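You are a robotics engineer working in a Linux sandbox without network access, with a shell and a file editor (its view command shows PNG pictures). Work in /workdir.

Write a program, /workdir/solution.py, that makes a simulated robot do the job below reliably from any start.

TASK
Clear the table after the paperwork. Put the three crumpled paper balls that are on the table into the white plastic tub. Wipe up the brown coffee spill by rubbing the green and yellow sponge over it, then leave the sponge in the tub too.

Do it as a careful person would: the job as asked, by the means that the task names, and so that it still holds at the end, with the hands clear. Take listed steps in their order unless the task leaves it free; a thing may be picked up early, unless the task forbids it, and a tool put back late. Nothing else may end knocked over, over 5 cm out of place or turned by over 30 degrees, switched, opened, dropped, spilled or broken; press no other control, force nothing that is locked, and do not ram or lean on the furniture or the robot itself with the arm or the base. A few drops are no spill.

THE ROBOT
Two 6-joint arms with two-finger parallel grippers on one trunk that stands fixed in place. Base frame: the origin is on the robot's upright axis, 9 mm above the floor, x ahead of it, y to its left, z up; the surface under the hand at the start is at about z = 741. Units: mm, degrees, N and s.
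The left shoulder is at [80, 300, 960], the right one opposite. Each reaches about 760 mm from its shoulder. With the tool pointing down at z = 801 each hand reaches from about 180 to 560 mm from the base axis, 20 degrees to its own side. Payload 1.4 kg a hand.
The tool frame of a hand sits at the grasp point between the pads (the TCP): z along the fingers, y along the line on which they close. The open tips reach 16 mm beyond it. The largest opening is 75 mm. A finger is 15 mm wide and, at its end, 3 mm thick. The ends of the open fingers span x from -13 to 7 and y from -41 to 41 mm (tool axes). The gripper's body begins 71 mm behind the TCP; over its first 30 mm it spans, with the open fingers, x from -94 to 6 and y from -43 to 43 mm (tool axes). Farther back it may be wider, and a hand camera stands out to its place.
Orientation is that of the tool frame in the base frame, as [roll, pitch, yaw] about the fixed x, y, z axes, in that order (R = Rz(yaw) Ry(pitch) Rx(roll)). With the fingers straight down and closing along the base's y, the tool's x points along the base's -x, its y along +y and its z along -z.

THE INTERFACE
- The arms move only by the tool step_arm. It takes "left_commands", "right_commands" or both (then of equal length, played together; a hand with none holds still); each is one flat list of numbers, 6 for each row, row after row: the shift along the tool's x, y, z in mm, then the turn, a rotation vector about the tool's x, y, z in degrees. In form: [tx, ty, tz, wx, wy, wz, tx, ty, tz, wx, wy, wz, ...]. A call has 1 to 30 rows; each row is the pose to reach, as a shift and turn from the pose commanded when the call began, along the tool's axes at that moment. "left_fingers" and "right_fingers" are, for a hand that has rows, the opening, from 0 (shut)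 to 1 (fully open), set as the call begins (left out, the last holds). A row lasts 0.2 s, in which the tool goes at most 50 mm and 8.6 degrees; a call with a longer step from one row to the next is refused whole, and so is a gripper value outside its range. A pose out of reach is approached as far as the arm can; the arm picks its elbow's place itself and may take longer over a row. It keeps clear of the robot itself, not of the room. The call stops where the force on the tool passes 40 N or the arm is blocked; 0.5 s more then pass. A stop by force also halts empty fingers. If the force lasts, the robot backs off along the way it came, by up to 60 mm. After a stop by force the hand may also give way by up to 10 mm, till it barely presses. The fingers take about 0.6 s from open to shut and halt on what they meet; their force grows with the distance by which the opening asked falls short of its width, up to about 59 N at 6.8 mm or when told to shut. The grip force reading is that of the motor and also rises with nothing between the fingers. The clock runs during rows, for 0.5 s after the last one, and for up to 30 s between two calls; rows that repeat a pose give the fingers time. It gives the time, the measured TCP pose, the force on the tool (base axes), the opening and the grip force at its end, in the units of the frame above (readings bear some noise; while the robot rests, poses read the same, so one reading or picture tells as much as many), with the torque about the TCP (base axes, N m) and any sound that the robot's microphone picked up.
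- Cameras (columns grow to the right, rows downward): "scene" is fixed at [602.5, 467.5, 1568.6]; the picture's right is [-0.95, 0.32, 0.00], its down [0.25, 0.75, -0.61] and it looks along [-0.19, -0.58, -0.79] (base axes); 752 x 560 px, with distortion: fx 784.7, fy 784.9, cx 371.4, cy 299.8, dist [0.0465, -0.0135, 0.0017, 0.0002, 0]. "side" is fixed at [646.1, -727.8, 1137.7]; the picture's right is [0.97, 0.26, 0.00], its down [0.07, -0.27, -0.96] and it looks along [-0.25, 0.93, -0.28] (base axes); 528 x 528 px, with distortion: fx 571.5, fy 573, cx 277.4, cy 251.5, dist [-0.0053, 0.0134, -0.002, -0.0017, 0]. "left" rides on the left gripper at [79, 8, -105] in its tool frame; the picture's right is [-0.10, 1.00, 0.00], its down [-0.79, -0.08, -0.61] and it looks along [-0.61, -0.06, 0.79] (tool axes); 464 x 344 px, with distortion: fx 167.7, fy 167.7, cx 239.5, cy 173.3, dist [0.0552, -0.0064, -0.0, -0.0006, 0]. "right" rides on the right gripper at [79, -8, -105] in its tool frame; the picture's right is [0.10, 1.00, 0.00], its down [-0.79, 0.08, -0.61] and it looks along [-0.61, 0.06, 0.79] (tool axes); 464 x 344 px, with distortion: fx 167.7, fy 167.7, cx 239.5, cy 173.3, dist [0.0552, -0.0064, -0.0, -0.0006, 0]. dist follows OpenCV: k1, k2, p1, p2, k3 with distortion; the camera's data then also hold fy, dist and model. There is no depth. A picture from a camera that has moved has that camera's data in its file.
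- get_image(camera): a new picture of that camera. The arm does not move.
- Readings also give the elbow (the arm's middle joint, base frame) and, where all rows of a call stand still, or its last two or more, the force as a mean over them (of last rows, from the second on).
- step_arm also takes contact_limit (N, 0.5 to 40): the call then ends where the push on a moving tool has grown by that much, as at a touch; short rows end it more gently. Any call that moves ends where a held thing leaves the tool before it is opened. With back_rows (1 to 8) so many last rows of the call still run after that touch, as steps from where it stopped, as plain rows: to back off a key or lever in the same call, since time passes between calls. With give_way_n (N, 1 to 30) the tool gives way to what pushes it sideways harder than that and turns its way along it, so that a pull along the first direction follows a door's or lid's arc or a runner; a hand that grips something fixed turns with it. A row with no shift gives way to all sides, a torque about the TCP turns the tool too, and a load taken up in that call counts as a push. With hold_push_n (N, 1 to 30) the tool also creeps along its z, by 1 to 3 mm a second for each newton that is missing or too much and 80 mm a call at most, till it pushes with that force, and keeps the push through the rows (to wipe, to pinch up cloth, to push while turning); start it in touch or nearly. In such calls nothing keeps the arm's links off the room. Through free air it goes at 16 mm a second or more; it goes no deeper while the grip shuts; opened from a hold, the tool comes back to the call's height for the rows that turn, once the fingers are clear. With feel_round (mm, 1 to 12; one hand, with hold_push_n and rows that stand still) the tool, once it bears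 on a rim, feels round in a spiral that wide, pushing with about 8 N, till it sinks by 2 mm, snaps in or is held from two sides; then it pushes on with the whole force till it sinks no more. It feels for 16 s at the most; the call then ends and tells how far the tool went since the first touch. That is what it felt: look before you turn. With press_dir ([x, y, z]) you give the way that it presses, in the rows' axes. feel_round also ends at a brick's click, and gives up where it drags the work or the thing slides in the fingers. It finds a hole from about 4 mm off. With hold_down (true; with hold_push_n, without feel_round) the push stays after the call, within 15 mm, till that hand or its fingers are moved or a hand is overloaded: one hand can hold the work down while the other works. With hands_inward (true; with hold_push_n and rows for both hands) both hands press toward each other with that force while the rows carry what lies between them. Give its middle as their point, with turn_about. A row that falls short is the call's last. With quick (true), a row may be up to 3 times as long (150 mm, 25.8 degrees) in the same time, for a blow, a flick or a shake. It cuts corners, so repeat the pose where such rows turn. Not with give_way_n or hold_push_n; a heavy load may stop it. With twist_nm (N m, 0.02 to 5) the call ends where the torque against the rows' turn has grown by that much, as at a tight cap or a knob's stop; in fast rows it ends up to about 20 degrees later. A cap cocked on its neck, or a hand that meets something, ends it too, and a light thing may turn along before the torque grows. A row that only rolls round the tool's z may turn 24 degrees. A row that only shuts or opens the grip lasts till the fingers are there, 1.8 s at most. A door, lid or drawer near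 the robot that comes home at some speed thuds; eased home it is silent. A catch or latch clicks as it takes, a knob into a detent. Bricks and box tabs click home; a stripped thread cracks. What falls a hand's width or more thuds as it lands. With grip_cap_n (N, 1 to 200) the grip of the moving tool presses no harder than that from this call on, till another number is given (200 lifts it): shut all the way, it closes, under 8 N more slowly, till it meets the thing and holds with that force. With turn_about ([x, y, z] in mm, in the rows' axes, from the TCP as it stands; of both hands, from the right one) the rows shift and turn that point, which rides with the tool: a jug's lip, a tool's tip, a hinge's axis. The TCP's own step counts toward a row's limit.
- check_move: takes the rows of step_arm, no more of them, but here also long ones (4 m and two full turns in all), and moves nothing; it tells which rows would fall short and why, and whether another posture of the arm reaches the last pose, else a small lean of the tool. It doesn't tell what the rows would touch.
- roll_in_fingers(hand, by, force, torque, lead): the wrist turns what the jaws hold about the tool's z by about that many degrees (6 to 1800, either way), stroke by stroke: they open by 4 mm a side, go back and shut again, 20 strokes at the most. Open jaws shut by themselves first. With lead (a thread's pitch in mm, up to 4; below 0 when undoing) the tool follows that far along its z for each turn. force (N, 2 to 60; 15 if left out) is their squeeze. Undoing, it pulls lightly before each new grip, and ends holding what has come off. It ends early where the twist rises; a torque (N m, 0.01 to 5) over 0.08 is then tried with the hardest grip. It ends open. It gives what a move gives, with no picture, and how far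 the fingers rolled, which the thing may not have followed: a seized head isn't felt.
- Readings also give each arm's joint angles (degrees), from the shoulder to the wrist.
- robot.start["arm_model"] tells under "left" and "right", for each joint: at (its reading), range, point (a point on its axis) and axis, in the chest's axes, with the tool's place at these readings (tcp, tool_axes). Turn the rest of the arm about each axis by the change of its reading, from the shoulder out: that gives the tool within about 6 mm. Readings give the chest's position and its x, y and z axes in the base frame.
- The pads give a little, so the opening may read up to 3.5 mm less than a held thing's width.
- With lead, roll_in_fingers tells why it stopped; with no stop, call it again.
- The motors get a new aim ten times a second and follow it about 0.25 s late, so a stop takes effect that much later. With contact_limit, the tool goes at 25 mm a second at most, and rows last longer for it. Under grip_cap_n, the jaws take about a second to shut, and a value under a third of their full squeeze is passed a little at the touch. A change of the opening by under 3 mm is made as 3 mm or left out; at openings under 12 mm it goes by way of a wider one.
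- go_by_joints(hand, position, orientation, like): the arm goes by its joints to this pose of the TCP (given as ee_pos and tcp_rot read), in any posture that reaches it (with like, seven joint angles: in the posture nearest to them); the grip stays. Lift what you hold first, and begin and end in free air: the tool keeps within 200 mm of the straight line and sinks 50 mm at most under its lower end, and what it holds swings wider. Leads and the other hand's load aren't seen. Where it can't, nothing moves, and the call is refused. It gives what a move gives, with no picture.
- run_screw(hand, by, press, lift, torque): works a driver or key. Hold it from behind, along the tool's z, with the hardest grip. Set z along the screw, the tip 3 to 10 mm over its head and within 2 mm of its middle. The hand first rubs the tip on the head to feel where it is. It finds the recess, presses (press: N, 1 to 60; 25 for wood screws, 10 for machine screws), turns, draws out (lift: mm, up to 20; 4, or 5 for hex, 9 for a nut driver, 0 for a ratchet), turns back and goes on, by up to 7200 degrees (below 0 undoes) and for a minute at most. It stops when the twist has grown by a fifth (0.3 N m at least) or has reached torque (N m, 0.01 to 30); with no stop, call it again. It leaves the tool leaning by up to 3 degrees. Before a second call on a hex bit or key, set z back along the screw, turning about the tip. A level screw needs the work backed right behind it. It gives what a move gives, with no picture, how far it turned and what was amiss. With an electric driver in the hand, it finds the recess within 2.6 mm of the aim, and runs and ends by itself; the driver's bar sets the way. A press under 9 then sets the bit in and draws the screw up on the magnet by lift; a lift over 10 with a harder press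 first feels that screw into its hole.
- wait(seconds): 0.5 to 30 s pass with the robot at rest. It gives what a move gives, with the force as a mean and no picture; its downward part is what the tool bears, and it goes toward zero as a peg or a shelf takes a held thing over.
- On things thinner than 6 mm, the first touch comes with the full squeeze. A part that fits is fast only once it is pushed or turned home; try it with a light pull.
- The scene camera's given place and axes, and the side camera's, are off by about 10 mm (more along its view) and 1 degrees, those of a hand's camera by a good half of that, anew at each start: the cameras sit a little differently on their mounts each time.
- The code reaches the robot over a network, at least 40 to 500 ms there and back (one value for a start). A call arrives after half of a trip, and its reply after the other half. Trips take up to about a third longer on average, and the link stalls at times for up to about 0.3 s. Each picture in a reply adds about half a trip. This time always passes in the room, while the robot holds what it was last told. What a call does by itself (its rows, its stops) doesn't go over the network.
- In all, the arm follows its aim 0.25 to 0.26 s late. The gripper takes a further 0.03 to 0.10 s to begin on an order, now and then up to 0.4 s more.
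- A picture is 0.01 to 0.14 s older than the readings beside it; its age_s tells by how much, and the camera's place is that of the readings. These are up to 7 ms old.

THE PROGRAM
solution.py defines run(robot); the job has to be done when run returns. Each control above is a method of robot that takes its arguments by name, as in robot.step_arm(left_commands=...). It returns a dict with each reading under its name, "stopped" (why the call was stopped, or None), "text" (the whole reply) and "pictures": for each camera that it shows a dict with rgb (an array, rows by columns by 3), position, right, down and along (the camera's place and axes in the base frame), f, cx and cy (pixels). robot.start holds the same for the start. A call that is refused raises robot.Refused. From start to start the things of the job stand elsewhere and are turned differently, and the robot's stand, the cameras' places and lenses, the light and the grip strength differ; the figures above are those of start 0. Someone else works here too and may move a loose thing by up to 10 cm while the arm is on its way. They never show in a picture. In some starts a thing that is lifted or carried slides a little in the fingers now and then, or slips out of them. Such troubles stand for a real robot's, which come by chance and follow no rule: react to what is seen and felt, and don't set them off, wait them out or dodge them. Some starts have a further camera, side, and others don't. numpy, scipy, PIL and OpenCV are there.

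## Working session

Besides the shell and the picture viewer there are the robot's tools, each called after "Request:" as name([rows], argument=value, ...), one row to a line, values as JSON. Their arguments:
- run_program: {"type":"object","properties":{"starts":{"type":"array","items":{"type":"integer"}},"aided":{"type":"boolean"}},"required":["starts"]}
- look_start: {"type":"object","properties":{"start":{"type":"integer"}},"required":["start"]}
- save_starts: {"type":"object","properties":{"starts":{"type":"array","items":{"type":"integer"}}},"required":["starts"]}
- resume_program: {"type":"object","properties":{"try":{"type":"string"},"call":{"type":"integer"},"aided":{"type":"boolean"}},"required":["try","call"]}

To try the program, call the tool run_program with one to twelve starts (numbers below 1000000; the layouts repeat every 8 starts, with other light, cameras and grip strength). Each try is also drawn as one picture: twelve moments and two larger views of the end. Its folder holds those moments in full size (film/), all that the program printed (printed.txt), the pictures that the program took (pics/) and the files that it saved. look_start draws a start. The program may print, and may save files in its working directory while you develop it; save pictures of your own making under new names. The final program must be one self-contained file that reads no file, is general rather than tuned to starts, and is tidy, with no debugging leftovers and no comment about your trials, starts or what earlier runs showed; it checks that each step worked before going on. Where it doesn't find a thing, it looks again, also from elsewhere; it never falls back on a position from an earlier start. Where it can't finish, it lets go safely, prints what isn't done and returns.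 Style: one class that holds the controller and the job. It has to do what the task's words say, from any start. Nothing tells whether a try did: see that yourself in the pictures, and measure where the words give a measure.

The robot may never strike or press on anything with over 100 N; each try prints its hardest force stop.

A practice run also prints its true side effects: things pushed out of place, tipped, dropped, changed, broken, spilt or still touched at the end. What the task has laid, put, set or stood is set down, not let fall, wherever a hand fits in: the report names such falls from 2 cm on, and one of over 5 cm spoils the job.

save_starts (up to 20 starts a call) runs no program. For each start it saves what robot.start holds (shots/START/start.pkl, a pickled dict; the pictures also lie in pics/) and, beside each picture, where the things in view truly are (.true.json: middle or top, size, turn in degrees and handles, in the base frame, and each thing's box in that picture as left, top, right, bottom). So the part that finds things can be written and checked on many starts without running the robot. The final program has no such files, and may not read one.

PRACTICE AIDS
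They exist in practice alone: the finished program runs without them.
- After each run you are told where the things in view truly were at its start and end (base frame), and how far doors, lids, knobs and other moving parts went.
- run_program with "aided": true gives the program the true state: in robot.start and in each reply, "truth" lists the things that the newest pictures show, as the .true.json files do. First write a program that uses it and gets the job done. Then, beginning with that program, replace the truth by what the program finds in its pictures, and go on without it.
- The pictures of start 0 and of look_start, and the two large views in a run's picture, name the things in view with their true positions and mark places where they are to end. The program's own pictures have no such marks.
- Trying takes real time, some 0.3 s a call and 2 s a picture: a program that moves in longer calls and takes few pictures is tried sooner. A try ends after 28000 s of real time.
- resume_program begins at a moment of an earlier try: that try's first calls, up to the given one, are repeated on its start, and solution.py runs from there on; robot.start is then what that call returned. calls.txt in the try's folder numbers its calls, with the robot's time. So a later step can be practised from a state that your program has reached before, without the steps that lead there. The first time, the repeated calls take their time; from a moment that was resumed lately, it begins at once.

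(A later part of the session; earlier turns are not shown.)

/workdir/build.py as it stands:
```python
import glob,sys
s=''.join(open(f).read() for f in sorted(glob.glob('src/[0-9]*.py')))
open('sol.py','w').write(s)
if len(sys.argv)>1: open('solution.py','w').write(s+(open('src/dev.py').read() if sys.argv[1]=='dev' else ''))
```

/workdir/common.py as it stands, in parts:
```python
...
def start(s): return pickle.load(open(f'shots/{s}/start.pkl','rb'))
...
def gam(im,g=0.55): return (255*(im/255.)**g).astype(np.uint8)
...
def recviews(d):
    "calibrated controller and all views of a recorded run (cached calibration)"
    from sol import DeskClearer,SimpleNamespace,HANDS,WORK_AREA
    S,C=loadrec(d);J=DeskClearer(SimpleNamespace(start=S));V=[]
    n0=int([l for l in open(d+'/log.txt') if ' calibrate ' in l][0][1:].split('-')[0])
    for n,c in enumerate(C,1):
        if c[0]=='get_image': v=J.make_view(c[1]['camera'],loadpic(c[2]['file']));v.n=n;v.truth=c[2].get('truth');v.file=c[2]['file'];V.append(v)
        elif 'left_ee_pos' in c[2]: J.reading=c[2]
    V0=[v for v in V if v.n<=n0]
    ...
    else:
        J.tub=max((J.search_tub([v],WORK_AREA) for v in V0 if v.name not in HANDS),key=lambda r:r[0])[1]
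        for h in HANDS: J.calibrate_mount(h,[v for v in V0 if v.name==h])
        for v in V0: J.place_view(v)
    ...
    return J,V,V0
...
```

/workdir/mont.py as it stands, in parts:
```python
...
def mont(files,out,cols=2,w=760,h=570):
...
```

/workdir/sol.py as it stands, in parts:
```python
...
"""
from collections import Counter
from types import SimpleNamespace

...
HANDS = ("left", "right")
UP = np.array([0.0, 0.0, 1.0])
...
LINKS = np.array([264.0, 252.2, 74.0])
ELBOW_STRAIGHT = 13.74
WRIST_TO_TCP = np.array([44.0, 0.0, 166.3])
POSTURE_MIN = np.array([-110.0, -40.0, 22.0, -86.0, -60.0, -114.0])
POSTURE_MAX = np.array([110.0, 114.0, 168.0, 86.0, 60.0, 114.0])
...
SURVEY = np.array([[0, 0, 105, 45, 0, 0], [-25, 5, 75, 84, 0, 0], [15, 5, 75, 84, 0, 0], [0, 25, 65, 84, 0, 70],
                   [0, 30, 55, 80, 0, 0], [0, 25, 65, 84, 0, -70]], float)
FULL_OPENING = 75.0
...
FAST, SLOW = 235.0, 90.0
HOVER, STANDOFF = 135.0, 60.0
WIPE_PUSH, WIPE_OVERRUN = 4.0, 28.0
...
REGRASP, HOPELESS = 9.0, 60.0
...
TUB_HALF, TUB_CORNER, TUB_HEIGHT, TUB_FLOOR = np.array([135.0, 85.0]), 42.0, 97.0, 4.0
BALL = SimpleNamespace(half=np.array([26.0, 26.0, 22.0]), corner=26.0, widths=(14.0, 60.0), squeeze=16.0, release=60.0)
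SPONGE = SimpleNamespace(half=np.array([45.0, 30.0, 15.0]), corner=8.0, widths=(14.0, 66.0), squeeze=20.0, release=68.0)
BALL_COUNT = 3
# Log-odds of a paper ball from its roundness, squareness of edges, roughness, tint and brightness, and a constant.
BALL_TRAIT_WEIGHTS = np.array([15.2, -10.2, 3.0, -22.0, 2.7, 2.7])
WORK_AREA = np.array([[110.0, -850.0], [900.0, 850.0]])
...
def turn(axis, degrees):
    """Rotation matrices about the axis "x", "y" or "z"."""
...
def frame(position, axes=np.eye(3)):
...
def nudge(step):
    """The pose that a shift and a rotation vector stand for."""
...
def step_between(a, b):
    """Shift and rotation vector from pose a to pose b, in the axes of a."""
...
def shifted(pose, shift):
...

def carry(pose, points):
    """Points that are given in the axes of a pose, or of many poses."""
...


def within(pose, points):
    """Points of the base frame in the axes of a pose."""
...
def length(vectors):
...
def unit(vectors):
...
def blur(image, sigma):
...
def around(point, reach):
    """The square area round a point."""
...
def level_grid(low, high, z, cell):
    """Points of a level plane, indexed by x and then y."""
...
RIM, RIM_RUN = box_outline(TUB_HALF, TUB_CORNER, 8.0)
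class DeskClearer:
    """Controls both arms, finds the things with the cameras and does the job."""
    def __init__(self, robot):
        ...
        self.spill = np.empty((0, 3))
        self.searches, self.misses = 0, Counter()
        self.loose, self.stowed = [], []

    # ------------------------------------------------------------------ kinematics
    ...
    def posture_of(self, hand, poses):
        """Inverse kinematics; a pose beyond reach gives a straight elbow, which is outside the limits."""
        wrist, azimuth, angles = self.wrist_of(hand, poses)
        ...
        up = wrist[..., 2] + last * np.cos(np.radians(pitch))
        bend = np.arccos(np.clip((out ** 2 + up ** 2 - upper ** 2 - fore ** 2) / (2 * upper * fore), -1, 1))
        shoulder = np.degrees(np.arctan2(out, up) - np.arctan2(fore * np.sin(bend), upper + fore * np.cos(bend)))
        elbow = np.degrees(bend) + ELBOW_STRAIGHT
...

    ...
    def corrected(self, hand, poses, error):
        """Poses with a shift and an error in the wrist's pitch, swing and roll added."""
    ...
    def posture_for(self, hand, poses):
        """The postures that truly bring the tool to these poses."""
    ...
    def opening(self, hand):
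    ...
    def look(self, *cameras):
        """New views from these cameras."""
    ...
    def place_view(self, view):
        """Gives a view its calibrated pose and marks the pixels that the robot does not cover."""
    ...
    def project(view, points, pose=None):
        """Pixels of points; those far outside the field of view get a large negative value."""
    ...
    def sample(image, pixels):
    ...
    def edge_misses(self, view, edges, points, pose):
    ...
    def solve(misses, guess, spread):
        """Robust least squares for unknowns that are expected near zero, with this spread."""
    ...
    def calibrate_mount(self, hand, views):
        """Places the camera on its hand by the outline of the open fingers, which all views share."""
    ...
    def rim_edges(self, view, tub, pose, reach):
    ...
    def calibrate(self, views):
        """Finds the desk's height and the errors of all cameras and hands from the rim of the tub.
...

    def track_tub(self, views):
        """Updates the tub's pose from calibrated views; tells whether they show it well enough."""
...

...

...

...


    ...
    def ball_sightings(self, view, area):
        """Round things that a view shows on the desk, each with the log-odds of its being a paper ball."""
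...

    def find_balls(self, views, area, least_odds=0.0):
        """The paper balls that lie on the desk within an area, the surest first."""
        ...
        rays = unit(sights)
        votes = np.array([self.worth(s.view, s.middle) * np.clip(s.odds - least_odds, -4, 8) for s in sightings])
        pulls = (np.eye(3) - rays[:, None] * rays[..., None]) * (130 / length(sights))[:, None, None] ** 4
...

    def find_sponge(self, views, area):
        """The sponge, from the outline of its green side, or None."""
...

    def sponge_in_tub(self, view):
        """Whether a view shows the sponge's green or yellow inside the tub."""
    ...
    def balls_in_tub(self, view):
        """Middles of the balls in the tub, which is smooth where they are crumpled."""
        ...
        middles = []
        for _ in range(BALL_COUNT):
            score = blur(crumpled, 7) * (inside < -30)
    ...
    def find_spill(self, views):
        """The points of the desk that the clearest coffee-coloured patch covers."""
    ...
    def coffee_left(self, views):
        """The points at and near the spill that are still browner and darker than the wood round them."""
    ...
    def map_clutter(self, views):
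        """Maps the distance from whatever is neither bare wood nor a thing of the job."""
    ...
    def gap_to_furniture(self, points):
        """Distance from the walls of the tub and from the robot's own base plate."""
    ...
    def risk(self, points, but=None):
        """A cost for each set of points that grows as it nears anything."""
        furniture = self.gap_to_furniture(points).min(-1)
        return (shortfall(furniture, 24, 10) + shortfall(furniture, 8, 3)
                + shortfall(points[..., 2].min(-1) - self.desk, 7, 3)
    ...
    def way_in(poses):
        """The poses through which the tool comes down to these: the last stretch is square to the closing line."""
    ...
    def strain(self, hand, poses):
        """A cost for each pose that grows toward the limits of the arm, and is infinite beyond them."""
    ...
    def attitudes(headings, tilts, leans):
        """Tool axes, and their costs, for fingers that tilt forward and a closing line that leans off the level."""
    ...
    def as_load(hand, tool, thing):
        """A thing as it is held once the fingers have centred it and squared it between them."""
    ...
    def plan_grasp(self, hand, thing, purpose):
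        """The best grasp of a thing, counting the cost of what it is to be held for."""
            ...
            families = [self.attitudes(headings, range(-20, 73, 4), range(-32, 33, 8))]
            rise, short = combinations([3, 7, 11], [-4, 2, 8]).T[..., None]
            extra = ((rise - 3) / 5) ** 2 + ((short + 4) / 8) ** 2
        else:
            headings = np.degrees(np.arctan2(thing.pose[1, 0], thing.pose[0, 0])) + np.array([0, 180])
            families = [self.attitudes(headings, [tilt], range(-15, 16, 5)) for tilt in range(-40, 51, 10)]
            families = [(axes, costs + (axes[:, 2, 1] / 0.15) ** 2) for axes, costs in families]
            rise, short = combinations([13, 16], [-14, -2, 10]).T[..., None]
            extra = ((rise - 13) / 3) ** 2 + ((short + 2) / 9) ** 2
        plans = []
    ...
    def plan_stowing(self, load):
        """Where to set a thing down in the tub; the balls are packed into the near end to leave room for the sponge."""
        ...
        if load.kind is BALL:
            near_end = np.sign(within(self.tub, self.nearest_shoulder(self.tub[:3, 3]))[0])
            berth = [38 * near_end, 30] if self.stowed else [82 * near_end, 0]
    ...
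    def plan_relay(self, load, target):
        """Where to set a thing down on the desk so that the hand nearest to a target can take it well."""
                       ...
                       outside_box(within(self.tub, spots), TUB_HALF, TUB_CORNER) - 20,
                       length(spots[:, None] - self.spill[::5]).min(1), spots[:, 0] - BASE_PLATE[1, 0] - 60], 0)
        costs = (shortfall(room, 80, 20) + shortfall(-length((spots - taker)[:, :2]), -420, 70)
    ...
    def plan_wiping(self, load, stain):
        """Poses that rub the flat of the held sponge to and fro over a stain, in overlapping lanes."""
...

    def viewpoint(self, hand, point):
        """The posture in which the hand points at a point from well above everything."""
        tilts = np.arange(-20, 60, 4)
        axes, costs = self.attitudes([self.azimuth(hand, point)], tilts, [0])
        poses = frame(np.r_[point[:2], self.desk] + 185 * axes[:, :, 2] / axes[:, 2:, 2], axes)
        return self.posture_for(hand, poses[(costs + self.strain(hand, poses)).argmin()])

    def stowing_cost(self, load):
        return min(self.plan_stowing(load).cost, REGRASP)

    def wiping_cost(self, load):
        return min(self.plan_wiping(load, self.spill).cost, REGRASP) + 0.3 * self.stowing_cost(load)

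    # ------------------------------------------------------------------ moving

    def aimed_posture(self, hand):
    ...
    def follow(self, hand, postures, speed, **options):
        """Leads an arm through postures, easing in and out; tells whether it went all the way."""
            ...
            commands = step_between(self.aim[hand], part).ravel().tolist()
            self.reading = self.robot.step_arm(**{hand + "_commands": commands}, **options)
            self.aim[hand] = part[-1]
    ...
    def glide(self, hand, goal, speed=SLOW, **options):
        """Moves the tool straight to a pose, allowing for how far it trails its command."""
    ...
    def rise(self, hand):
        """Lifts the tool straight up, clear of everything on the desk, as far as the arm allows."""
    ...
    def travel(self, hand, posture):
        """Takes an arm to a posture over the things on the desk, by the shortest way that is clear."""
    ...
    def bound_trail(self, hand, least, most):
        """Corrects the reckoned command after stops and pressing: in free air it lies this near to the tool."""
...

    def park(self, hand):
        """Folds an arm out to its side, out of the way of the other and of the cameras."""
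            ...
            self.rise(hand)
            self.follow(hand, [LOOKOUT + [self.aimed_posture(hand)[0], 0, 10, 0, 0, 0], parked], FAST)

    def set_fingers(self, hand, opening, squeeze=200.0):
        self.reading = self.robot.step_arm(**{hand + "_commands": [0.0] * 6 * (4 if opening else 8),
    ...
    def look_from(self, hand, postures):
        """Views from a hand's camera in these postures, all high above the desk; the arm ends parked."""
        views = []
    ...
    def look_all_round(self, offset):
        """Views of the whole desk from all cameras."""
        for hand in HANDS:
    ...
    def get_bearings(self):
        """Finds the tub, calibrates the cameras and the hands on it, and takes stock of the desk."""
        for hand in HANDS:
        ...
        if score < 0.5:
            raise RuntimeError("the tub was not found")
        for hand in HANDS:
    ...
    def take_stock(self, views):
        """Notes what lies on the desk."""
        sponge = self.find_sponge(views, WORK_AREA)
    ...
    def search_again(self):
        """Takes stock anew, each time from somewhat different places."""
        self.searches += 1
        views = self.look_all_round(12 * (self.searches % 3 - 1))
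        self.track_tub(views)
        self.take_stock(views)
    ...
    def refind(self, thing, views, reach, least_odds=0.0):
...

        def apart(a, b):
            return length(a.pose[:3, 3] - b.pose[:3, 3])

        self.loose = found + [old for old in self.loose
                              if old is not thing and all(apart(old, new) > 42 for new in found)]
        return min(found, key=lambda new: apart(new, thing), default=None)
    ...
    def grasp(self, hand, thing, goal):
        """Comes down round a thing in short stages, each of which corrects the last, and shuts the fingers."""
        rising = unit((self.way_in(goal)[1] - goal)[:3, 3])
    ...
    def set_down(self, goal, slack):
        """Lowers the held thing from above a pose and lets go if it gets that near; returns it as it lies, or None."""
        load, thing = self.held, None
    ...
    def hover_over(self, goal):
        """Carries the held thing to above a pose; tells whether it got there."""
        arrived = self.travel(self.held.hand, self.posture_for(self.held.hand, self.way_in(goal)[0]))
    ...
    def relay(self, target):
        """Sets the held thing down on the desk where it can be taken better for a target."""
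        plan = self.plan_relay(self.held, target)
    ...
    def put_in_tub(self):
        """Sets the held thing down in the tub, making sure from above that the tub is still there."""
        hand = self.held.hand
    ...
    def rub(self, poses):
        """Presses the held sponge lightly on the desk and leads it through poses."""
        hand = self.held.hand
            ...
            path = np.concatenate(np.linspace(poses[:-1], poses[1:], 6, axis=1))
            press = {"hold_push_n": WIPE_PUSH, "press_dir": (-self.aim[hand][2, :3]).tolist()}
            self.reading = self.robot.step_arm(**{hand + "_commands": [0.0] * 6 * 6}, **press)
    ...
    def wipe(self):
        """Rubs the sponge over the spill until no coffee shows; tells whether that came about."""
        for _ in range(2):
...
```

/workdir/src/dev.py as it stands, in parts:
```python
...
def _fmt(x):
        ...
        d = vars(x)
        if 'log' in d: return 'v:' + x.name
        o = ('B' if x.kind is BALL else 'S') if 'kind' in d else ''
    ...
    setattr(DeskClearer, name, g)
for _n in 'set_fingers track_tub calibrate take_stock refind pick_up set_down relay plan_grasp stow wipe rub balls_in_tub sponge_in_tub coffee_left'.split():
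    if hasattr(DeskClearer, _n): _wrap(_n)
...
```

```bash
cd /workdir && cat > ed.py <<'E'
import re
def sub(f,a,b):
    p='src/'+f+'.py';s=open(p).read();assert s.count(a)==1,(f,s.count(a),a);open(p,'w').write(s.replace(a,b))
def meth(f,name,text):
    "replace a method"
    p='src/'+f+'.py';s=open(p).read()
    m=re.search(r'(    @staticmethod\n)?    def %s\(.*?(?=\n    def |\n    @static|\n    # ---|\n\ndef |\Z)'%name,s,re.S);assert m,name
    open(p,'w').write(s[:m.start()]+text.lstrip('\n')+s[m.end()+(0 if text else 1):])
E
cat > e1.py <<'E'
from ed import *
sub('1head','from collections import Counter\n','')
sub('1head','-40.0, 22.0, -86.0','-40.0, 21.0, -86.0')
sub('1head','ELBOW_STRAIGHT = 13.74','ELBOW_STRAIGHT, LEAST_BEND = 13.74, 7.0')
sub('1head','''BALL = SimpleNamespace(half=np.array([26.0, 26.0, 22.0]), corner=26.0, widths=(14.0, 60.0), squeeze=16.0, release=60.0)
SPONGE = SimpleNamespace(half=np.array([45.0, 30.0, 15.0]), corner=8.0, widths=(14.0, 66.0), squeeze=20.0, release=68.0)
BALL_COUNT = 3
''','''BALL = SimpleNamespace(count=3, half=np.array([26.0, 26.0, 22.0]), corner=26.0, squeeze=16.0, release=60.0)
SPONGE = SimpleNamespace(count=1, half=np.array([45.0, 30.0, 15.0]), corner=8.0, squeeze=14.0, release=68.0)
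HELD_WIDTHS = (10.0, 66.0)
''')
sub('2arm','''        self.searches, self.misses = 0, Counter()
        self.loose, self.stowed = [], []
''','''        self.searches, self.dropped = 0, False
        self.loose, self.stowed, self.failed_grasps = [], [], []
''')
sub('2arm','''        bend = np.arccos(np.clip((out ** 2 + up ** 2 - upper ** 2 - fore ** 2) / (2 * upper * fore), -1, 1))
''','''        stretch = (out ** 2 + up ** 2 - upper ** 2 - fore ** 2) / (2 * upper * fore)
        bend = np.arccos(np.clip(stretch, -1, np.cos(np.radians(LEAST_BEND))))
''')
sub('2arm','gives a straight elbow, which is outside the limits','gives an elbow that is just outside its limits')
meth('3see','search_tub','''
    def search_tub(self, view, area, yaws):
        """How much of the tub's outline shows where it is likeliest within an area, and the rim's pose there."""
        cell = 4.0
        grid = level_grid(area[0] - 160, area[1] + 160, self.desk + TUB_HEIGHT, cell)
        pixels = self.project(view, grid)
        shown = ndimage.binary_erosion(self.sample(view.free, pixels) > 0.99, iterations=2)
        slopes = np.stack(np.gradient(blur(self.sample(view.log[..., 2], pixels), 1.0)), -1)
        slopes *= (shown / np.hypot(length(slopes), 0.1))[..., None]
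        best = (-1.0, None)
        for axes in turn("z", yaws):
            kernel = np.zeros((81, 81, 2), np.float32)
            spots = np.round(RIM @ axes.T / cell).astype(int) + 40
            np.add.at(kernel, (spots[:, 0], spots[:, 1]), np.cross(UP, RIM_RUN @ axes.T)[:, :2] / len(RIM))
            score = cv2.matchTemplate(slopes, kernel, cv2.TM_CCORR)
            i, j = np.unravel_index(score.argmax(), score.shape)
            if score[i, j] > best[0]:
                best = (score[i, j], frame(grid[i + 40, j + 40], axes))
        return best
''')
meth('3see','track_tub','''
    def track_tub(self, view):
        """Updates the tub's pose from a calibrated view; tells whether that shows it well enough."""
        _, rough = self.search_tub(view, around(self.tub[:3, 3], 130.0), yaw_of(self.tub) + np.arange(-36, 37, 3))

        def misses(x):
            return self.edge_misses(view, edges, carry(rough @ nudge(x), RIM), view.pose)

        x = np.zeros(6)
        for reach in (8, 5, 3):
            edges = self.rim_edges(view, rough @ nudge(x), view.pose, reach)
            x = self.solve(lambda x: misses(x) / 2, x, np.array([12, 12, 6, 1, 1, 3.0]))
        runs = RIM_RUN[edges.found][np.abs(misses(x)) < 2, :2]
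        if np.linalg.eigvalsh(runs.T @ runs)[0] < 9 or len(runs) < max(0.7 * edges.visible.sum(), 0.3 * len(RIM)):
            return False
        self.tub = rough @ nudge(x * [1, 1, 0, 0, 0, 1])
        return True
''')
sub('1head','def carry(pose','''def yaw_of(pose):
    return np.degrees(np.arctan2(-pose[0, 1], pose[1, 1]))


def carry(pose''')
sub('4find','for _ in range(BALL_COUNT)','for _ in range(BALL.count)')
sub('4find','    def sponge_in_tub','''    def close_look(self, view, thing):
        """The pose in which a view from close by shows a thing, or None; for a ball it tells nothing along its ray."""
        middle = thing.pose[:3, 3]
        if thing.kind is SPONGE:
            sponge = self.find_sponge([view], around(middle, 40))
            twist = sponge and (yaw_of(sponge.pose) - yaw_of(thing.pose) + 90) % 180 - 90
            return sponge and frame(sponge.pose[:3, 3], turn("z", yaw_of(thing.pose) + twist))
        sightings = self.ball_sightings(view, around(middle, 70))
        rays = [unit(sighting.middle - view.pose[:3, 3]) for sighting in sightings if sighting.odds > -3]
        offsets = [np.cross(ray, np.cross(ray, middle - view.pose[:3, 3])) for ray in rays]
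        return shifted(thing.pose, min(offsets, key=length) * [1, 1, 0.6]) if offsets else None

    def sponge_in_tub''')
sub('4find','def find_balls(self, views, area, least_odds=0.0)','def find_balls(self, views, area)')
sub('4find','s.odds - least_odds','s.odds')
sub('5plan','''        furniture = self.gap_to_furniture(points).min(-1)
''','''        furniture = self.gap_to_furniture(points).min(-1)
''')
sub('5plan','[-4, 2, 8]','[-4, 2, 8, 13]')
sub('5plan','((short + 4) / 8) ** 2','((short + 4) / 7) ** 2')
sub('5plan','headings = np.degrees(np.arctan2(thing.pose[1, 0], thing.pose[0, 0])) + np','headings = yaw_of(thing.pose) + np')
sub('5plan','[13, 16], [-14','[10, 13, 16], [-14')
sub('5plan','((rise - 13) / 3) ** 2','((rise - 10) / 3) ** 2')
meth('5plan','viewpoint','''
    def viewpoint(self, hand, point):
        """The posture in which the hand points steeply at a point from well above everything."""
        axes, slant = self.attitudes([self.azimuth(hand, point)], np.arange(-20, 60, 4), [0])
        heights = np.arange(185.0, 350.0, 40.0)[:, None]
        poses = frame(np.r_[point[:2], self.desk] + heights[..., None] * axes[:, :, 2] / axes[:, 2:, 2], axes)
        costs = 6 * slant + heights / 100 + self.strain(hand, poses)
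        return self.posture_for(hand, poses.reshape(-1, 4, 4)[costs.argmin()])

    def within_reach(self, hand, pose):
        """A pose drawn toward the shoulder by no more than the arm needs."""
        inward = unit((self.shoulder[hand] - pose[:3, 3]) * [1, 1, 0])
        poses = shifted(pose, np.arange(30)[:, None] * inward)
        return poses[np.isfinite(self.strain(hand, poses)).argmax()]
''')
sub('5plan','length(spots[:, None] - self.spill[::5]).min(1),','length(spots[:, None] - self.spill[::5]).min(1, initial=1e3),\n                      ')
E
python e1.py && cat > src/7job.py <<'E'

    # ------------------------------------------------------------------ surveying

    def look_from(self, hand, postures):
        """Views from a hand's camera in these postures, all high above the desk; the arm ends parked."""
        views = []
        for posture in postures:
            self.follow(hand, [posture], FAST)
            views += self.look(hand)
        self.park(hand)
        return views

    def look_all_round(self, offset):
        """Views of the whole desk from all cameras."""
        for hand in HANDS:
            self.park(hand)
        views = self.look(*self.fixed_cameras)
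        for hand, side in zip(HANDS, (1, -1)):
            views += self.look_from(hand, [[side * (azimuth + offset), 22, 58, 72, 0, 0] for azimuth in (35, 0, -35)])
        return views

    def look_at(self, hand, point):
        """Views of a point from a hand above it and from the main fixed camera; keeps track of the tub."""
        self.park(HANDS[hand == HANDS[0]])
        self.travel(hand, self.viewpoint(hand, point))
        views = self.look(hand, *self.fixed_cameras[:1])
        any(map(self.track_tub, views))
        return views

    def get_bearings(self):
        """Finds the tub, calibrates the cameras and the hands on it, and takes stock of the desk."""
        for hand in HANDS:
            self.park(hand, **{hand + "_fingers": 1})
        views = self.look(*self.fixed_cameras)
        for offset in (0, 18, None):
            finds = [self.search_tub(view, WORK_AREA, np.arange(0, 180, 3)) for view in views]
            score, self.tub = max(finds, key=lambda find: find[0])
            if score > 0.62 or offset is None:
                break
            views = self.look_all_round(offset)
        if score < 0.5:
            raise RuntimeError("the tub was not found")
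        for hand in HANDS:
            azimuth = np.clip(self.azimuth(hand, self.tub[:3, 3]), -60, 60)
            views += self.look_from(hand, SURVEY + [azimuth, 0, 0, 0, 0, 0])
            self.calibrate_mount(hand, [view for view in views if view.name == hand])
        for view in views:
            self.place_view(view)
        agreeing = self.calibrate(views)
        self.fixed_cameras = [name for name in self.fixed_cameras if name in agreeing]
        self.take_stock([view for view in views if view.name in agreeing or view.name in HANDS])

    def take_stock(self, views):
        """Notes what lies on the desk."""
        self.loose = [thing for kind in (BALL, SPONGE) for thing in self.find(kind, views, WORK_AREA)]
        if not len(self.spill):
            self.spill = self.find_spill(views)
        self.map_clutter(views)

    def search_again(self):
        """Takes stock anew, each time from somewhat different places."""
        self.searches, self.dropped = self.searches + 1, False
        views = self.look_all_round(12 * (self.searches % 3 - 1))
        any(map(self.track_tub, views))
        self.take_stock(views)

    def find(self, kind, views, area):
        things = self.find_balls(views, area) if kind is BALL else [self.find_sponge(views, area)]
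        return [thing for thing in things if thing][:kind.count]

    def lying(self, kind):
        return [thing for thing in self.loose if thing.kind is kind]

    def refind(self, thing, views):
        """Looks for a thing round where it lay; returns it, or one like it, as it lies now, or None."""
        found = self.find(thing.kind, views, around(thing.pose[:3, 3], 140))
        self.loose = found + [old for old in self.loose
                              if old is not thing and all(apart(old.pose, new.pose) > 42 for new in found)]
        return min(found, key=lambda new: apart(new.pose, thing.pose), default=None)

    # ------------------------------------------------------------------ handling

    def grips(self, hand):
        return HELD_WIDTHS[0] < self.opening(hand) < HELD_WIDTHS[1]

    def holding(self):
        """Whether the thing that was taken is still between the fingers; if it is gone, they open."""
        if self.held and not self.grips(self.held.hand):
            hand, self.held, self.dropped = self.held.hand, None, True
            self.rise(hand)
            self.set_fingers(hand, FULL_OPENING)
        return bool(self.held)

    def fetch(self, kind, purpose):
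        """Has the handiest thing of this kind in a hand, unless this try fails."""
        if self.holding() and self.held.kind is kind:
            return True
        self.let_go()
        if self.dropped or not self.lying(kind):
            self.search_again()

        def cost(choice):
            hand, thing = choice
            failures = sum(tried == hand and apart(pose, thing.pose) < 40 for tried, pose in self.failed_grasps)
            return min(self.plan_grasp(hand, thing, purpose).total, 2 * HOPELESS) + 4 * failures ** 2

        choices = [(hand, thing) for thing in self.lying(kind) for hand in self.hands_by_nearness(thing.pose[:3, 3])]
        if choices:
            hand, thing = min(choices, key=cost)
            if not self.pick_up(hand, thing, purpose):
                self.failed_grasps.append((hand, thing.pose))
        return bool(self.held)

    def pick_up(self, hand, thing, purpose):
        """Takes a thing from the desk, looking from above and then from close by; tells whether it is held."""
        expected = thing.pose
        for second_try in (False, True):
            thing = self.refind(thing, self.look_at(hand, expected[:3, 3]))
            plan = thing and apart(thing.pose, expected) < 45 and self.plan_grasp(hand, thing, purpose)
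            if not plan or plan.cost >= HOPELESS:
                break
            hover, near, goal = self.way_in(plan.pose)
            if not (self.travel(hand, self.posture_for(hand, hover)) and self.glide(hand, near)):
                break
            seen = self.close_look(*self.look(hand), thing)
            confirmed = seen is not None and length(step_between(thing.pose, seen)) < (30 if second_try else 18)
            if confirmed:
                goal, thing.pose = self.within_reach(hand, seen @ np.linalg.inv(thing.pose) @ goal), seen
            if confirmed or second_try:
                self.grasp(hand, thing, goal)
                break
            self.rise(hand)
        self.rise(hand)
        return self.holding()

    def grasp(self, hand, thing, goal):
        """Comes down round a thing in short stages, each of which corrects the last, and shuts the fingers."""
        rising = unit((self.way_in(goal)[1] - goal)[:3, 3])
        if all(self.glide(hand, shifted(goal, height * rising)) for height in (48, 40, 12, 0)):
            self.set_fingers(hand, 0, thing.kind.squeeze)
            if self.grips(hand):
                self.held = self.as_load(hand, self.tool(hand), thing)
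                self.loose = [other for other in self.loose if other is not thing]
            else:
                self.set_fingers(hand, FULL_OPENING)
        self.glide(hand, shifted(goal, STANDOFF * rising))

    def set_down(self, goal, slack):
        """Lowers the held thing from above a pose and lets go if it gets that near; returns it as it lies, or None."""
        load, thing = self.held, None
        near = self.way_in(goal)[1]
        arrived = self.glide(load.hand, near) and self.glide(load.hand, goal)
        if self.holding() and arrived and self.tool(load.hand)[2, 3] < goal[2, 3] + slack:
            pose = self.tool(load.hand) @ load.grip
            thing = SimpleNamespace(kind=load.kind, pose=frame(pose[:3, 3], turn("z", yaw_of(pose))))
            self.set_fingers(load.hand, load.kind.release)
            self.held = None
            self.glide(load.hand, near)
        self.rise(load.hand)
        if thing:
            self.set_fingers(load.hand, FULL_OPENING)
        return thing

    def hover_over(self, goal):
        """Carries the held thing to above a pose; tells whether it got there."""
        arrived = self.travel(self.held.hand, self.posture_for(self.held.hand, self.way_in(goal)[0]))
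        return self.holding() and arrived

    def relay(self, target):
        """Sets the held thing down on the desk where it can be taken better for a target."""
        plan = self.plan_relay(self.held, target)
        if plan.cost < HOPELESS and self.hover_over(plan.pose) and (thing := self.set_down(plan.pose, 20)):
            self.loose.append(thing)

    def let_go(self):
        """Sets down whatever is held: on a free spot, or else on what lies right below it."""
        if self.holding():
            self.relay(self.shoulder[self.held.hand])
        if self.holding():
            hand, self.held, self.dropped = self.held.hand, None, True
            tool = self.tool(hand)
            self.glide(hand, shifted(tool, (self.desk + 25 - tool[2, 3]) * UP), contact_limit=5)
            self.set_fingers(hand, FULL_OPENING)
            self.rise(hand)

    # ------------------------------------------------------------------ the job

    def put_in_tub(self):
        """Sets the held thing down in the tub, making sure from above that the tub is still there."""
        hand = self.held.hand
        self.look_at(hand, self.tub[:3, 3])
        for _ in range(3):
            plan = self.holding() and self.plan_stowing(self.held)
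            if not plan or plan.cost >= HOPELESS or not self.hover_over(plan.pose):
                return
            before = self.tub
            any(map(self.track_tub, self.look(hand, *self.fixed_cameras[:1])))
            goal = self.tub @ np.linalg.inv(before) @ plan.pose
            if length(step_between(plan.pose, goal)) < 12:
                if thing := self.set_down(self.within_reach(hand, goal), 45):
                    thing.pose = np.linalg.inv(self.tub) @ thing.pose
                    self.stowed.append(thing)
                return

    def count_in_tub(self, hand, kind):
        """Looks how many things of a kind are in the tub, and notes where the balls have come to lie."""
        view = self.look_at(hand, self.tub[:3, 3])[0]
        if kind is SPONGE:
            return int(self.sponge_in_tub(view))
        middles = self.balls_in_tub(view)
        if len(middles) >= len(self.stowed):
            self.stowed = [SimpleNamespace(kind=BALL, pose=frame(within(self.tub, middle))) for middle in middles]
        return len(middles)

    def stow(self, kind):
        """Puts all things of a kind into the tub; tells whether they are seen there."""
        relayed, recounts = False, 0
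        for _ in range(5 * kind.count + 5):
            seen = 0
            if self.fetch(kind, self.stowing_cost):
                hand = self.held.hand
                relayed = self.plan_stowing(self.held).cost > (HOPELESS if relayed else REGRASP)
                if relayed:
                    self.relay(self.tub[:3, 3])
                    continue
                self.put_in_tub()
                if not self.holding():
                    seen = self.count_in_tub(hand, kind)
            elif not self.lying(kind):
                seen = self.count_in_tub(self.hands_by_nearness(self.tub[:3, 3])[recounts % 2], kind)
                recounts += 1
            if seen >= kind.count and not (self.dropped or self.lying(kind)):
                return True
            if recounts > 4:
                break
        return False

    def rub(self, poses):
        """Presses the held sponge lightly on the desk and leads it through poses."""
        hand = self.held.hand
        if self.hover_over(poses[0]) and self.glide(hand, shifted(poses[0], 25 * UP)) and self.glide(hand, poses[0]):
            lift = self.corrected(hand, self.aim[hand], self.error[hand])[2, 3] - poses[0, 2, 3]
            path = np.concatenate(np.linspace(poses[:-1], poses[1:], 6, axis=1))
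            press = {"hold_push_n": WIPE_PUSH, "press_dir": (-self.aim[hand][2, :3]).tolist()}
            self.reading = self.robot.step_arm(**{hand + "_commands": [0.0] * 6 * 6}, **press)
            self.follow(hand, self.posture_for(hand, shifted(path, lift * UP)), SLOW, **press)
            self.follow(hand, [self.posture_of(hand, shifted(self.aim[hand], 80 * UP))], SLOW)
            self.bound_trail(hand, [-6, -6, 5], [6, 6, 5])
        self.rise(hand)

    def inspect_spill(self, hand):
        """The coffee that still shows from either side of the spill."""
        middle, views = self.spill.mean(0), []
        sideways = np.cross(UP, unit((middle - self.shoulder[hand]) * [1, 1, 0]))
        for side in (-1, 1):
            self.holding()
            self.travel(hand, self.viewpoint(hand, middle + 170 * side * sideways))
            views += self.look(hand)
        return self.coffee_left(views)

    def wipe(self):
        """Rubs the sponge over the spill until no coffee shows; tells whether that came about."""
        for _ in range(2):
            if not len(self.spill):
                self.search_again()
        stain, relayed = self.spill, False
        for _ in range(9 if len(stain) else 0):
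            if not self.fetch(SPONGE, self.wiping_cost):
                continue
            hand, plan = self.held.hand, self.plan_wiping(self.held, stain)
            relayed = plan.cost > (HOPELESS if relayed else REGRASP)
            if relayed:
                self.relay(self.spill.mean(0))
                continue
            self.rub(plan.poses)
            stain = self.inspect_spill(hand)
            if len(stain) < 4:
                return True
        return False

    def run(self):
        to_do = {"the three paper balls in the tub": lambda: self.stow(BALL),
                 "the coffee wiped up": self.wipe,
                 "the sponge in the tub": lambda: self.stow(SPONGE)}
        try:
            self.get_bearings()
            for outcome, step in list(to_do.items()):
                if step():
                    del to_do[outcome]
        except (RuntimeError, self.robot.Refused) as trouble:
            print("Stopped:", trouble)
        with suppress(self.robot.Refused):
            self.let_go()
            for hand in HANDS:
                self.park(hand)
        print("Not done: " + "; ".join(to_do) if to_do else "The desk is cleared.")


def run(robot):
    DeskClearer(robot).run()
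E
cat > e2.py <<'E'
from ed import *
sub('1head','from types import','from contextlib import suppress\nfrom types import')
sub('1head','def yaw_of','''def apart(a, b):
    return length(a[:3, 3] - b[:3, 3])


def yaw_of''')
meth('5plan','nearest_shoulder','''
    def hands_by_nearness(self, point):
        return sorted(HANDS, key=lambda hand: length(self.shoulder[hand] - point))

    def nearest_shoulder(self, point):
        return self.shoulder[self.hands_by_nearness(point)[0]]
''')
sub('6move','def park(self, hand):','def park(self, hand, **options):')
sub('6move','parked], FAST)','parked], FAST, **options)')
sub('dev',"refind pick_up set_down relay plan_grasp stow","refind close_look pick_up set_down relay plan_grasp stow")
sub('dev',"        if 'log' in d:","        if 'count' in d: return 'kind%d' % x.count\n        if 'log' in d:")
E
python e2.py; sed -i 's/J.search_tub(\[v\],WORK_AREA)/J.search_tub(v,WORK_AREA,np.arange(0,180,3))/' common.py; python build.py dev && cat > t24.py <<'E'
# tub tracking against truth on recorded views
from common import *
from sol import *
import sys
from multiprocessing import Pool
def f(d):
    J,V,V0=recviews(d);s=d[5:]+': ';z=J.tub[2,3];rng=np.random.default_rng(0);no=0
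    for v in V[len(V0):]:
        t=[t for t in v.truth or [] if t['name']=='white tub' and 'yaw' in t]
        if not t: continue
        T=frame(np.r_[t[0]['centre'][:2],z],turn('z',t[0]['yaw']));J.tub=T@nudge(np.r_[rng.uniform(-70,70,2),0,0,0,rng.uniform(-10,10)])
        if J.track_tub(v): s+='%d%s(%.0f,%.0f,%.0f) '%(v.n,v.name[0],*(J.tub-T)[:2,3],step_between(T,J.tub)[5])
        else: s+='%d%s- '%(v.n,v.name[0])
    return s
print('\n'.join(Pool(2).map(f,sorted(glob.glob('runs/'+sys.argv[1]+'*')))))
E
python t24.py 008
```

```text
008_start0: 36r- 37s(-6,1,-0) 40r- 49r(-5,4,-0) 51r(-6,7,0) 59r(-3,3,-0) 61r(4,2,0) 62s(-6,1,-0) 65r- 74r(0,7,-1) 76r(-6,5,0) 78r(-4,3,-0) 86r(-3,3,-0) 88r- 89s(-6,1,0) 92r- 101r(-5,5,0) 103r(-6,4,-0) 105r- 113r(-5,5,0) 115r(-3,-1,-1) 116s(-6,1,0) 119r(-2,3,12) 138r- 140r(-3,3,-0) 142r(-5,5,0) 144r- 152r(-4,4,-0) 
008_start3: 36l- 37s(-9,1,-1) 40l- 49l(-9,3,1) 51l(-11,3,1) 59l(-9,2,0) 61l- 62s(-9,2,0) 65l- 74l(-10,2,0) 76l(-8,11,1) 84l(-9,2,0) 87r- 88s- 91r- 95r- 104r(-10,7,-0) 106r- 108r- 110r(-4,5,0) 118r- 119s(-8,0,0) 120s(-14,13,-2) 124l- 125s(-8,-2,1) 128l- 139s(-8,3,-0) 140s(-14,13,-2) 142l- 144l- 146l- 149r- 151r- 153r(-7,-1,-1) 156r(-11,5,-1) 157s(-8,2,-1) 160r(-6,21,-1) 179r- 181r(-11,6,-1) 191r- 193r(-11,4,-1) 195r(-11,7,-0) 197r- 205r- 
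008_start34: 36l(1,3,-2) 37s(-4,2,1) 40l- 45r(4,4,-1) 46s(-4,1,-1) 49r- 53r- 58l(1,3,-2) 59s(-4,2,1) 62l- 67r(2,2,-1) 68s(-4,1,-1) 71r- 76l(1,3,-2) 77s(-4,2,1) 80l- 86r(3,3,-2) 87s(-4,1,-1) 90r- 95l(1,2,-1) 96s(-4,2,1) 99l- 104r(3,3,-1) 105s(-4,1,-1) 108r- 112r- 118l(1,3,-2) 119s(-4,2,0) 122l(135,-66,23) 127r(4,3,-1) 128s(-4,1,-1) 131r- 135r- 139r- 145l(1,2,-2) 146s(-4,2,1) 149l- 155r(2,2,-1) 156s(-4,1,-1) 159r- 165l(0,2,-1) 166s(-4,2,1) 169l- 174r(4,4,-1) 175s(-4,1,-1) 178r- 183l(0,3,-2) 184s(-4,2,1) 187l- 193r- 194s(-4,1,-1) 197r- 216r- 218r(0,2,-1) 220r(-0,6,-0) 222r- 230r(2,4,-1) 
008_start4: 36r(-4,7,1) 37s(1,5,-0) 40r- 49r(0,6,-0) 51r(-2,9,-0) 59r(1,4,-0) 61r- 62s(1,4,-0) 65r- 74r(0,6,-0) 76r(-0,6,-0) 84r(1,4,-1) 86r- 87s(1,5,-0) 90r- 99r(1,6,-0) 101r- 109r(0,6,-0) 111r- 112s(1,5,-0) 115r- 133r- 135r(-1,8,-0) 144r(-2,6,2) 145s(2,5,-0) 148r- 157r(1,6,-0) 159r- 167r(0,6,-0) 
```

```bash
cd /workdir && cat > t25.py <<'E'
from common import *
from sol import *
from mont import mont
import sys
I=[]
for a in sys.argv[1:]:
    d,ns=a.split(':');J,V,_=recviews('runs/'+d);T=J.tub
    for n in map(int,ns.split(',')):
        v=[v for v in V if v.n<=n][-1];im=gam(v.picture['rgb'][...,::-1],.8).copy();J.tub=T
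        keep=[];f=J.edge_misses
        J.edge_misses=lambda *a:(keep.append(a),f(*a))[1];ok=J.track_tub(v);del J.edge_misses
        _,e,P,_=keep[-1];m=np.full(len(P),99.);m[e.found]=f(*keep[-1])
        for u,p,vis,mi in zip(J.project(v,P),e.pixels,e.visible,m):
            if u[0]>-999: cv2.circle(im,tuple((p if mi<99 else u).round().astype(int)),2,(0,200,0) if abs(mi)<2 else (0,0,255) if mi<99 else (0,200,255) if vis else (255,0,0),-1)
        cv2.putText(im,f'{d[4:]} {v.n} {ok} {(abs(m)<2).sum()}/{e.visible.sum()}',(4,334),0,.6,(0,255,255));I.append(im)
mont(I,'v/a.png',min(4,len(I)),400,297)
E
python t25.py 008_start3:106,118,197,88 008_start4:101,159 008_start0:144 008_start34:122
```

```text
(no output)
```

View /workdir/v/a.png

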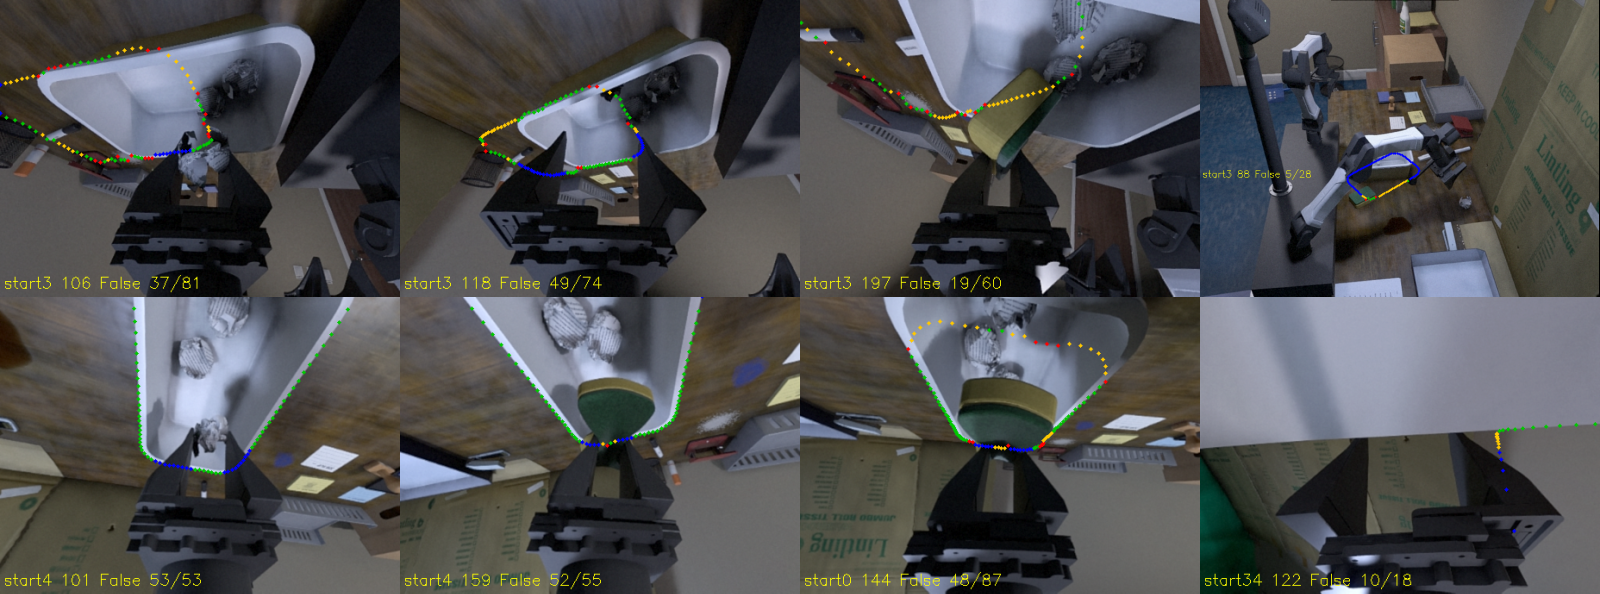

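```bash
cd /workdir && cat > e3.py <<'E'
from ed import *
meth('3see','track_tub','''
    def fit_tub(self, view, rough, least_share):
        """The tub's pose near a rough one, or None unless a calibrated view shows this share of its rim there."""
        def misses(x):
            return self.edge_misses(view, edges, carry(rough @ nudge(x), RIM), view.pose)

        x = np.zeros(6)
        for reach in (14, 8, 5, 3):
            edges = self.rim_edges(view, rough @ nudge(x), view.pose, reach)
            x = self.solve(lambda x: misses(x) / (0.5 * reach), x, np.array([8, 8, 5, 0.7, 0.7, 2]))
        runs = RIM_RUN[edges.found][np.abs(misses(x)) < 2, :2]
        pinned = np.linalg.eigvalsh(runs.T @ runs)[0] > 6
        if pinned and len(runs) > max(0.8 * edges.visible.sum(), least_share * len(RIM)):
            return rough @ nudge(x * [1, 1, 0, 0, 0, 1])
        return None

    def track_tub(self, views):
        """Updates the tub's pose; of the views that show it well, the first has the last word."""
        for view in reversed(views):
            tub = self.fit_tub(view, self.tub, 0.35)
            if tub is None:
                yaws = yaw_of(self.tub) + np.arange(-36, 37, 3)
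                tub = self.fit_tub(view, self.search_tub(view, around(self.tub[:3, 3], 130), yaws)[1], 0.5)
            self.tub = self.tub if tub is None else tub
''')
s=open('src/7job.py').read()
s=s.replace('any(map(self.track_tub, views))','self.track_tub(views)').replace('any(map(self.track_tub, self.look(hand, *self.fixed_cameras[:1])))','self.track_tub(self.look(hand, *self.fixed_cameras[:1]))')
open('src/7job.py','w').write(s)
E
python e3.py; python build.py dev; sed -i 's/if J.track_tub(v): /T0=J.tub;J.track_tub([v])\n        if J.tub is not T0: /; s/rng.uniform(-70,70,2),0,0,0,rng.uniform(-10,10)\])/rng.uniform(-70,70,2),0,0,0,rng.uniform(-10,10)]*float(sys.argv[2]))/' t24.py; python t24.py 008 0.2 | sed 's/[0-9]*s([^)]*) //g'; python t24.py 008 1 | tr ' ' '\n' | grep '(' | awk -F'[(,)]' '{n++; if ($2*$2+$3*$3>196||$4*$4>16) print} END{print n}' | xargs
```

```text
008_start0: 36r- 40r- 49r(-5,4,-0) 51r(-6,7,0) 59r(-2,3,-0) 61r(1,2,-1) 65r- 74r(-2,6,-0) 76r(-6,5,0) 78r(-5,3,-0) 86r(-3,3,-0) 88r- 92r- 101r(-5,5,0) 103r(-6,4,-0) 105r- 113r(-5,5,0) 115r(-3,-1,-1) 119r(6,-11,-2) 138r- 140r(-5,2,-0) 142r(-5,5,0) 144r- 152r(-4,4,-0) 
008_start3: 36l- 40l- 49l(-9,3,0) 51l(-11,3,1) 59l(-9,2,0) 61l- 65l- 74l(-10,2,0) 76l- 84l(-9,2,0) 87r- 88s- 91r- 95r- 104r(-10,7,-0) 106r- 108r- 110r(-7,4,-0) 118r(-9,7,-1) 124l- 128l- 142l- 144l- 146l- 149r- 151r- 153r(-9,-3,-1) 156r- 160r- 179r- 181r- 191r- 193r- 195r(-11,7,-0) 197r- 205r(-9,7,0) 
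008_start34: 36l(0,3,-2) 40l- 45r(-7,-10,-2) 49r- 53r- 58l(1,1,-1) 62l- 67r(-5,-5,-2) 71r- 76l(1,2,-1) 80l- 86r(-2,-3,0) 90r- 95l(1,2,-2) 99l- 104r(-3,-5,-1) 108r- 112r- 118l(-0,2,-1) 122l- 127r(-2,-3,0) 131r- 135r- 139r- 145l(0,2,-1) 149l- 155r(-2,-3,-1) 159r- 165l(1,2,-1) 169l- 174r(-2,-3,-0) 178r- 183l(0,2,-1) 187l- 193r- 197r- 216r- 218r(0,2,-1) 220r- 222r- 230r(2,4,-1) 
008_start4: 36r(-5,6,0) 40r- 49r(0,6,-0) 51r(-2,9,-0) 59r(1,4,-0) 61r- 65r- 74r(0,6,-0) 76r(0,6,-0) 84r(1,4,-1) 86r- 90r- 99r(1,6,-0) 101r(2,5,-0) 109r(0,6,-0) 111r- 115r- 133r- 135r(-1,6,0) 144r(-2,5,2) 148r- 157r(0,6,-0) 159r(4,5,-0) 167r(0,6,-0) 
120s(-13,12,-2) 67r(-7,-1,-6) 145s(-11,-9,-0) 72
```

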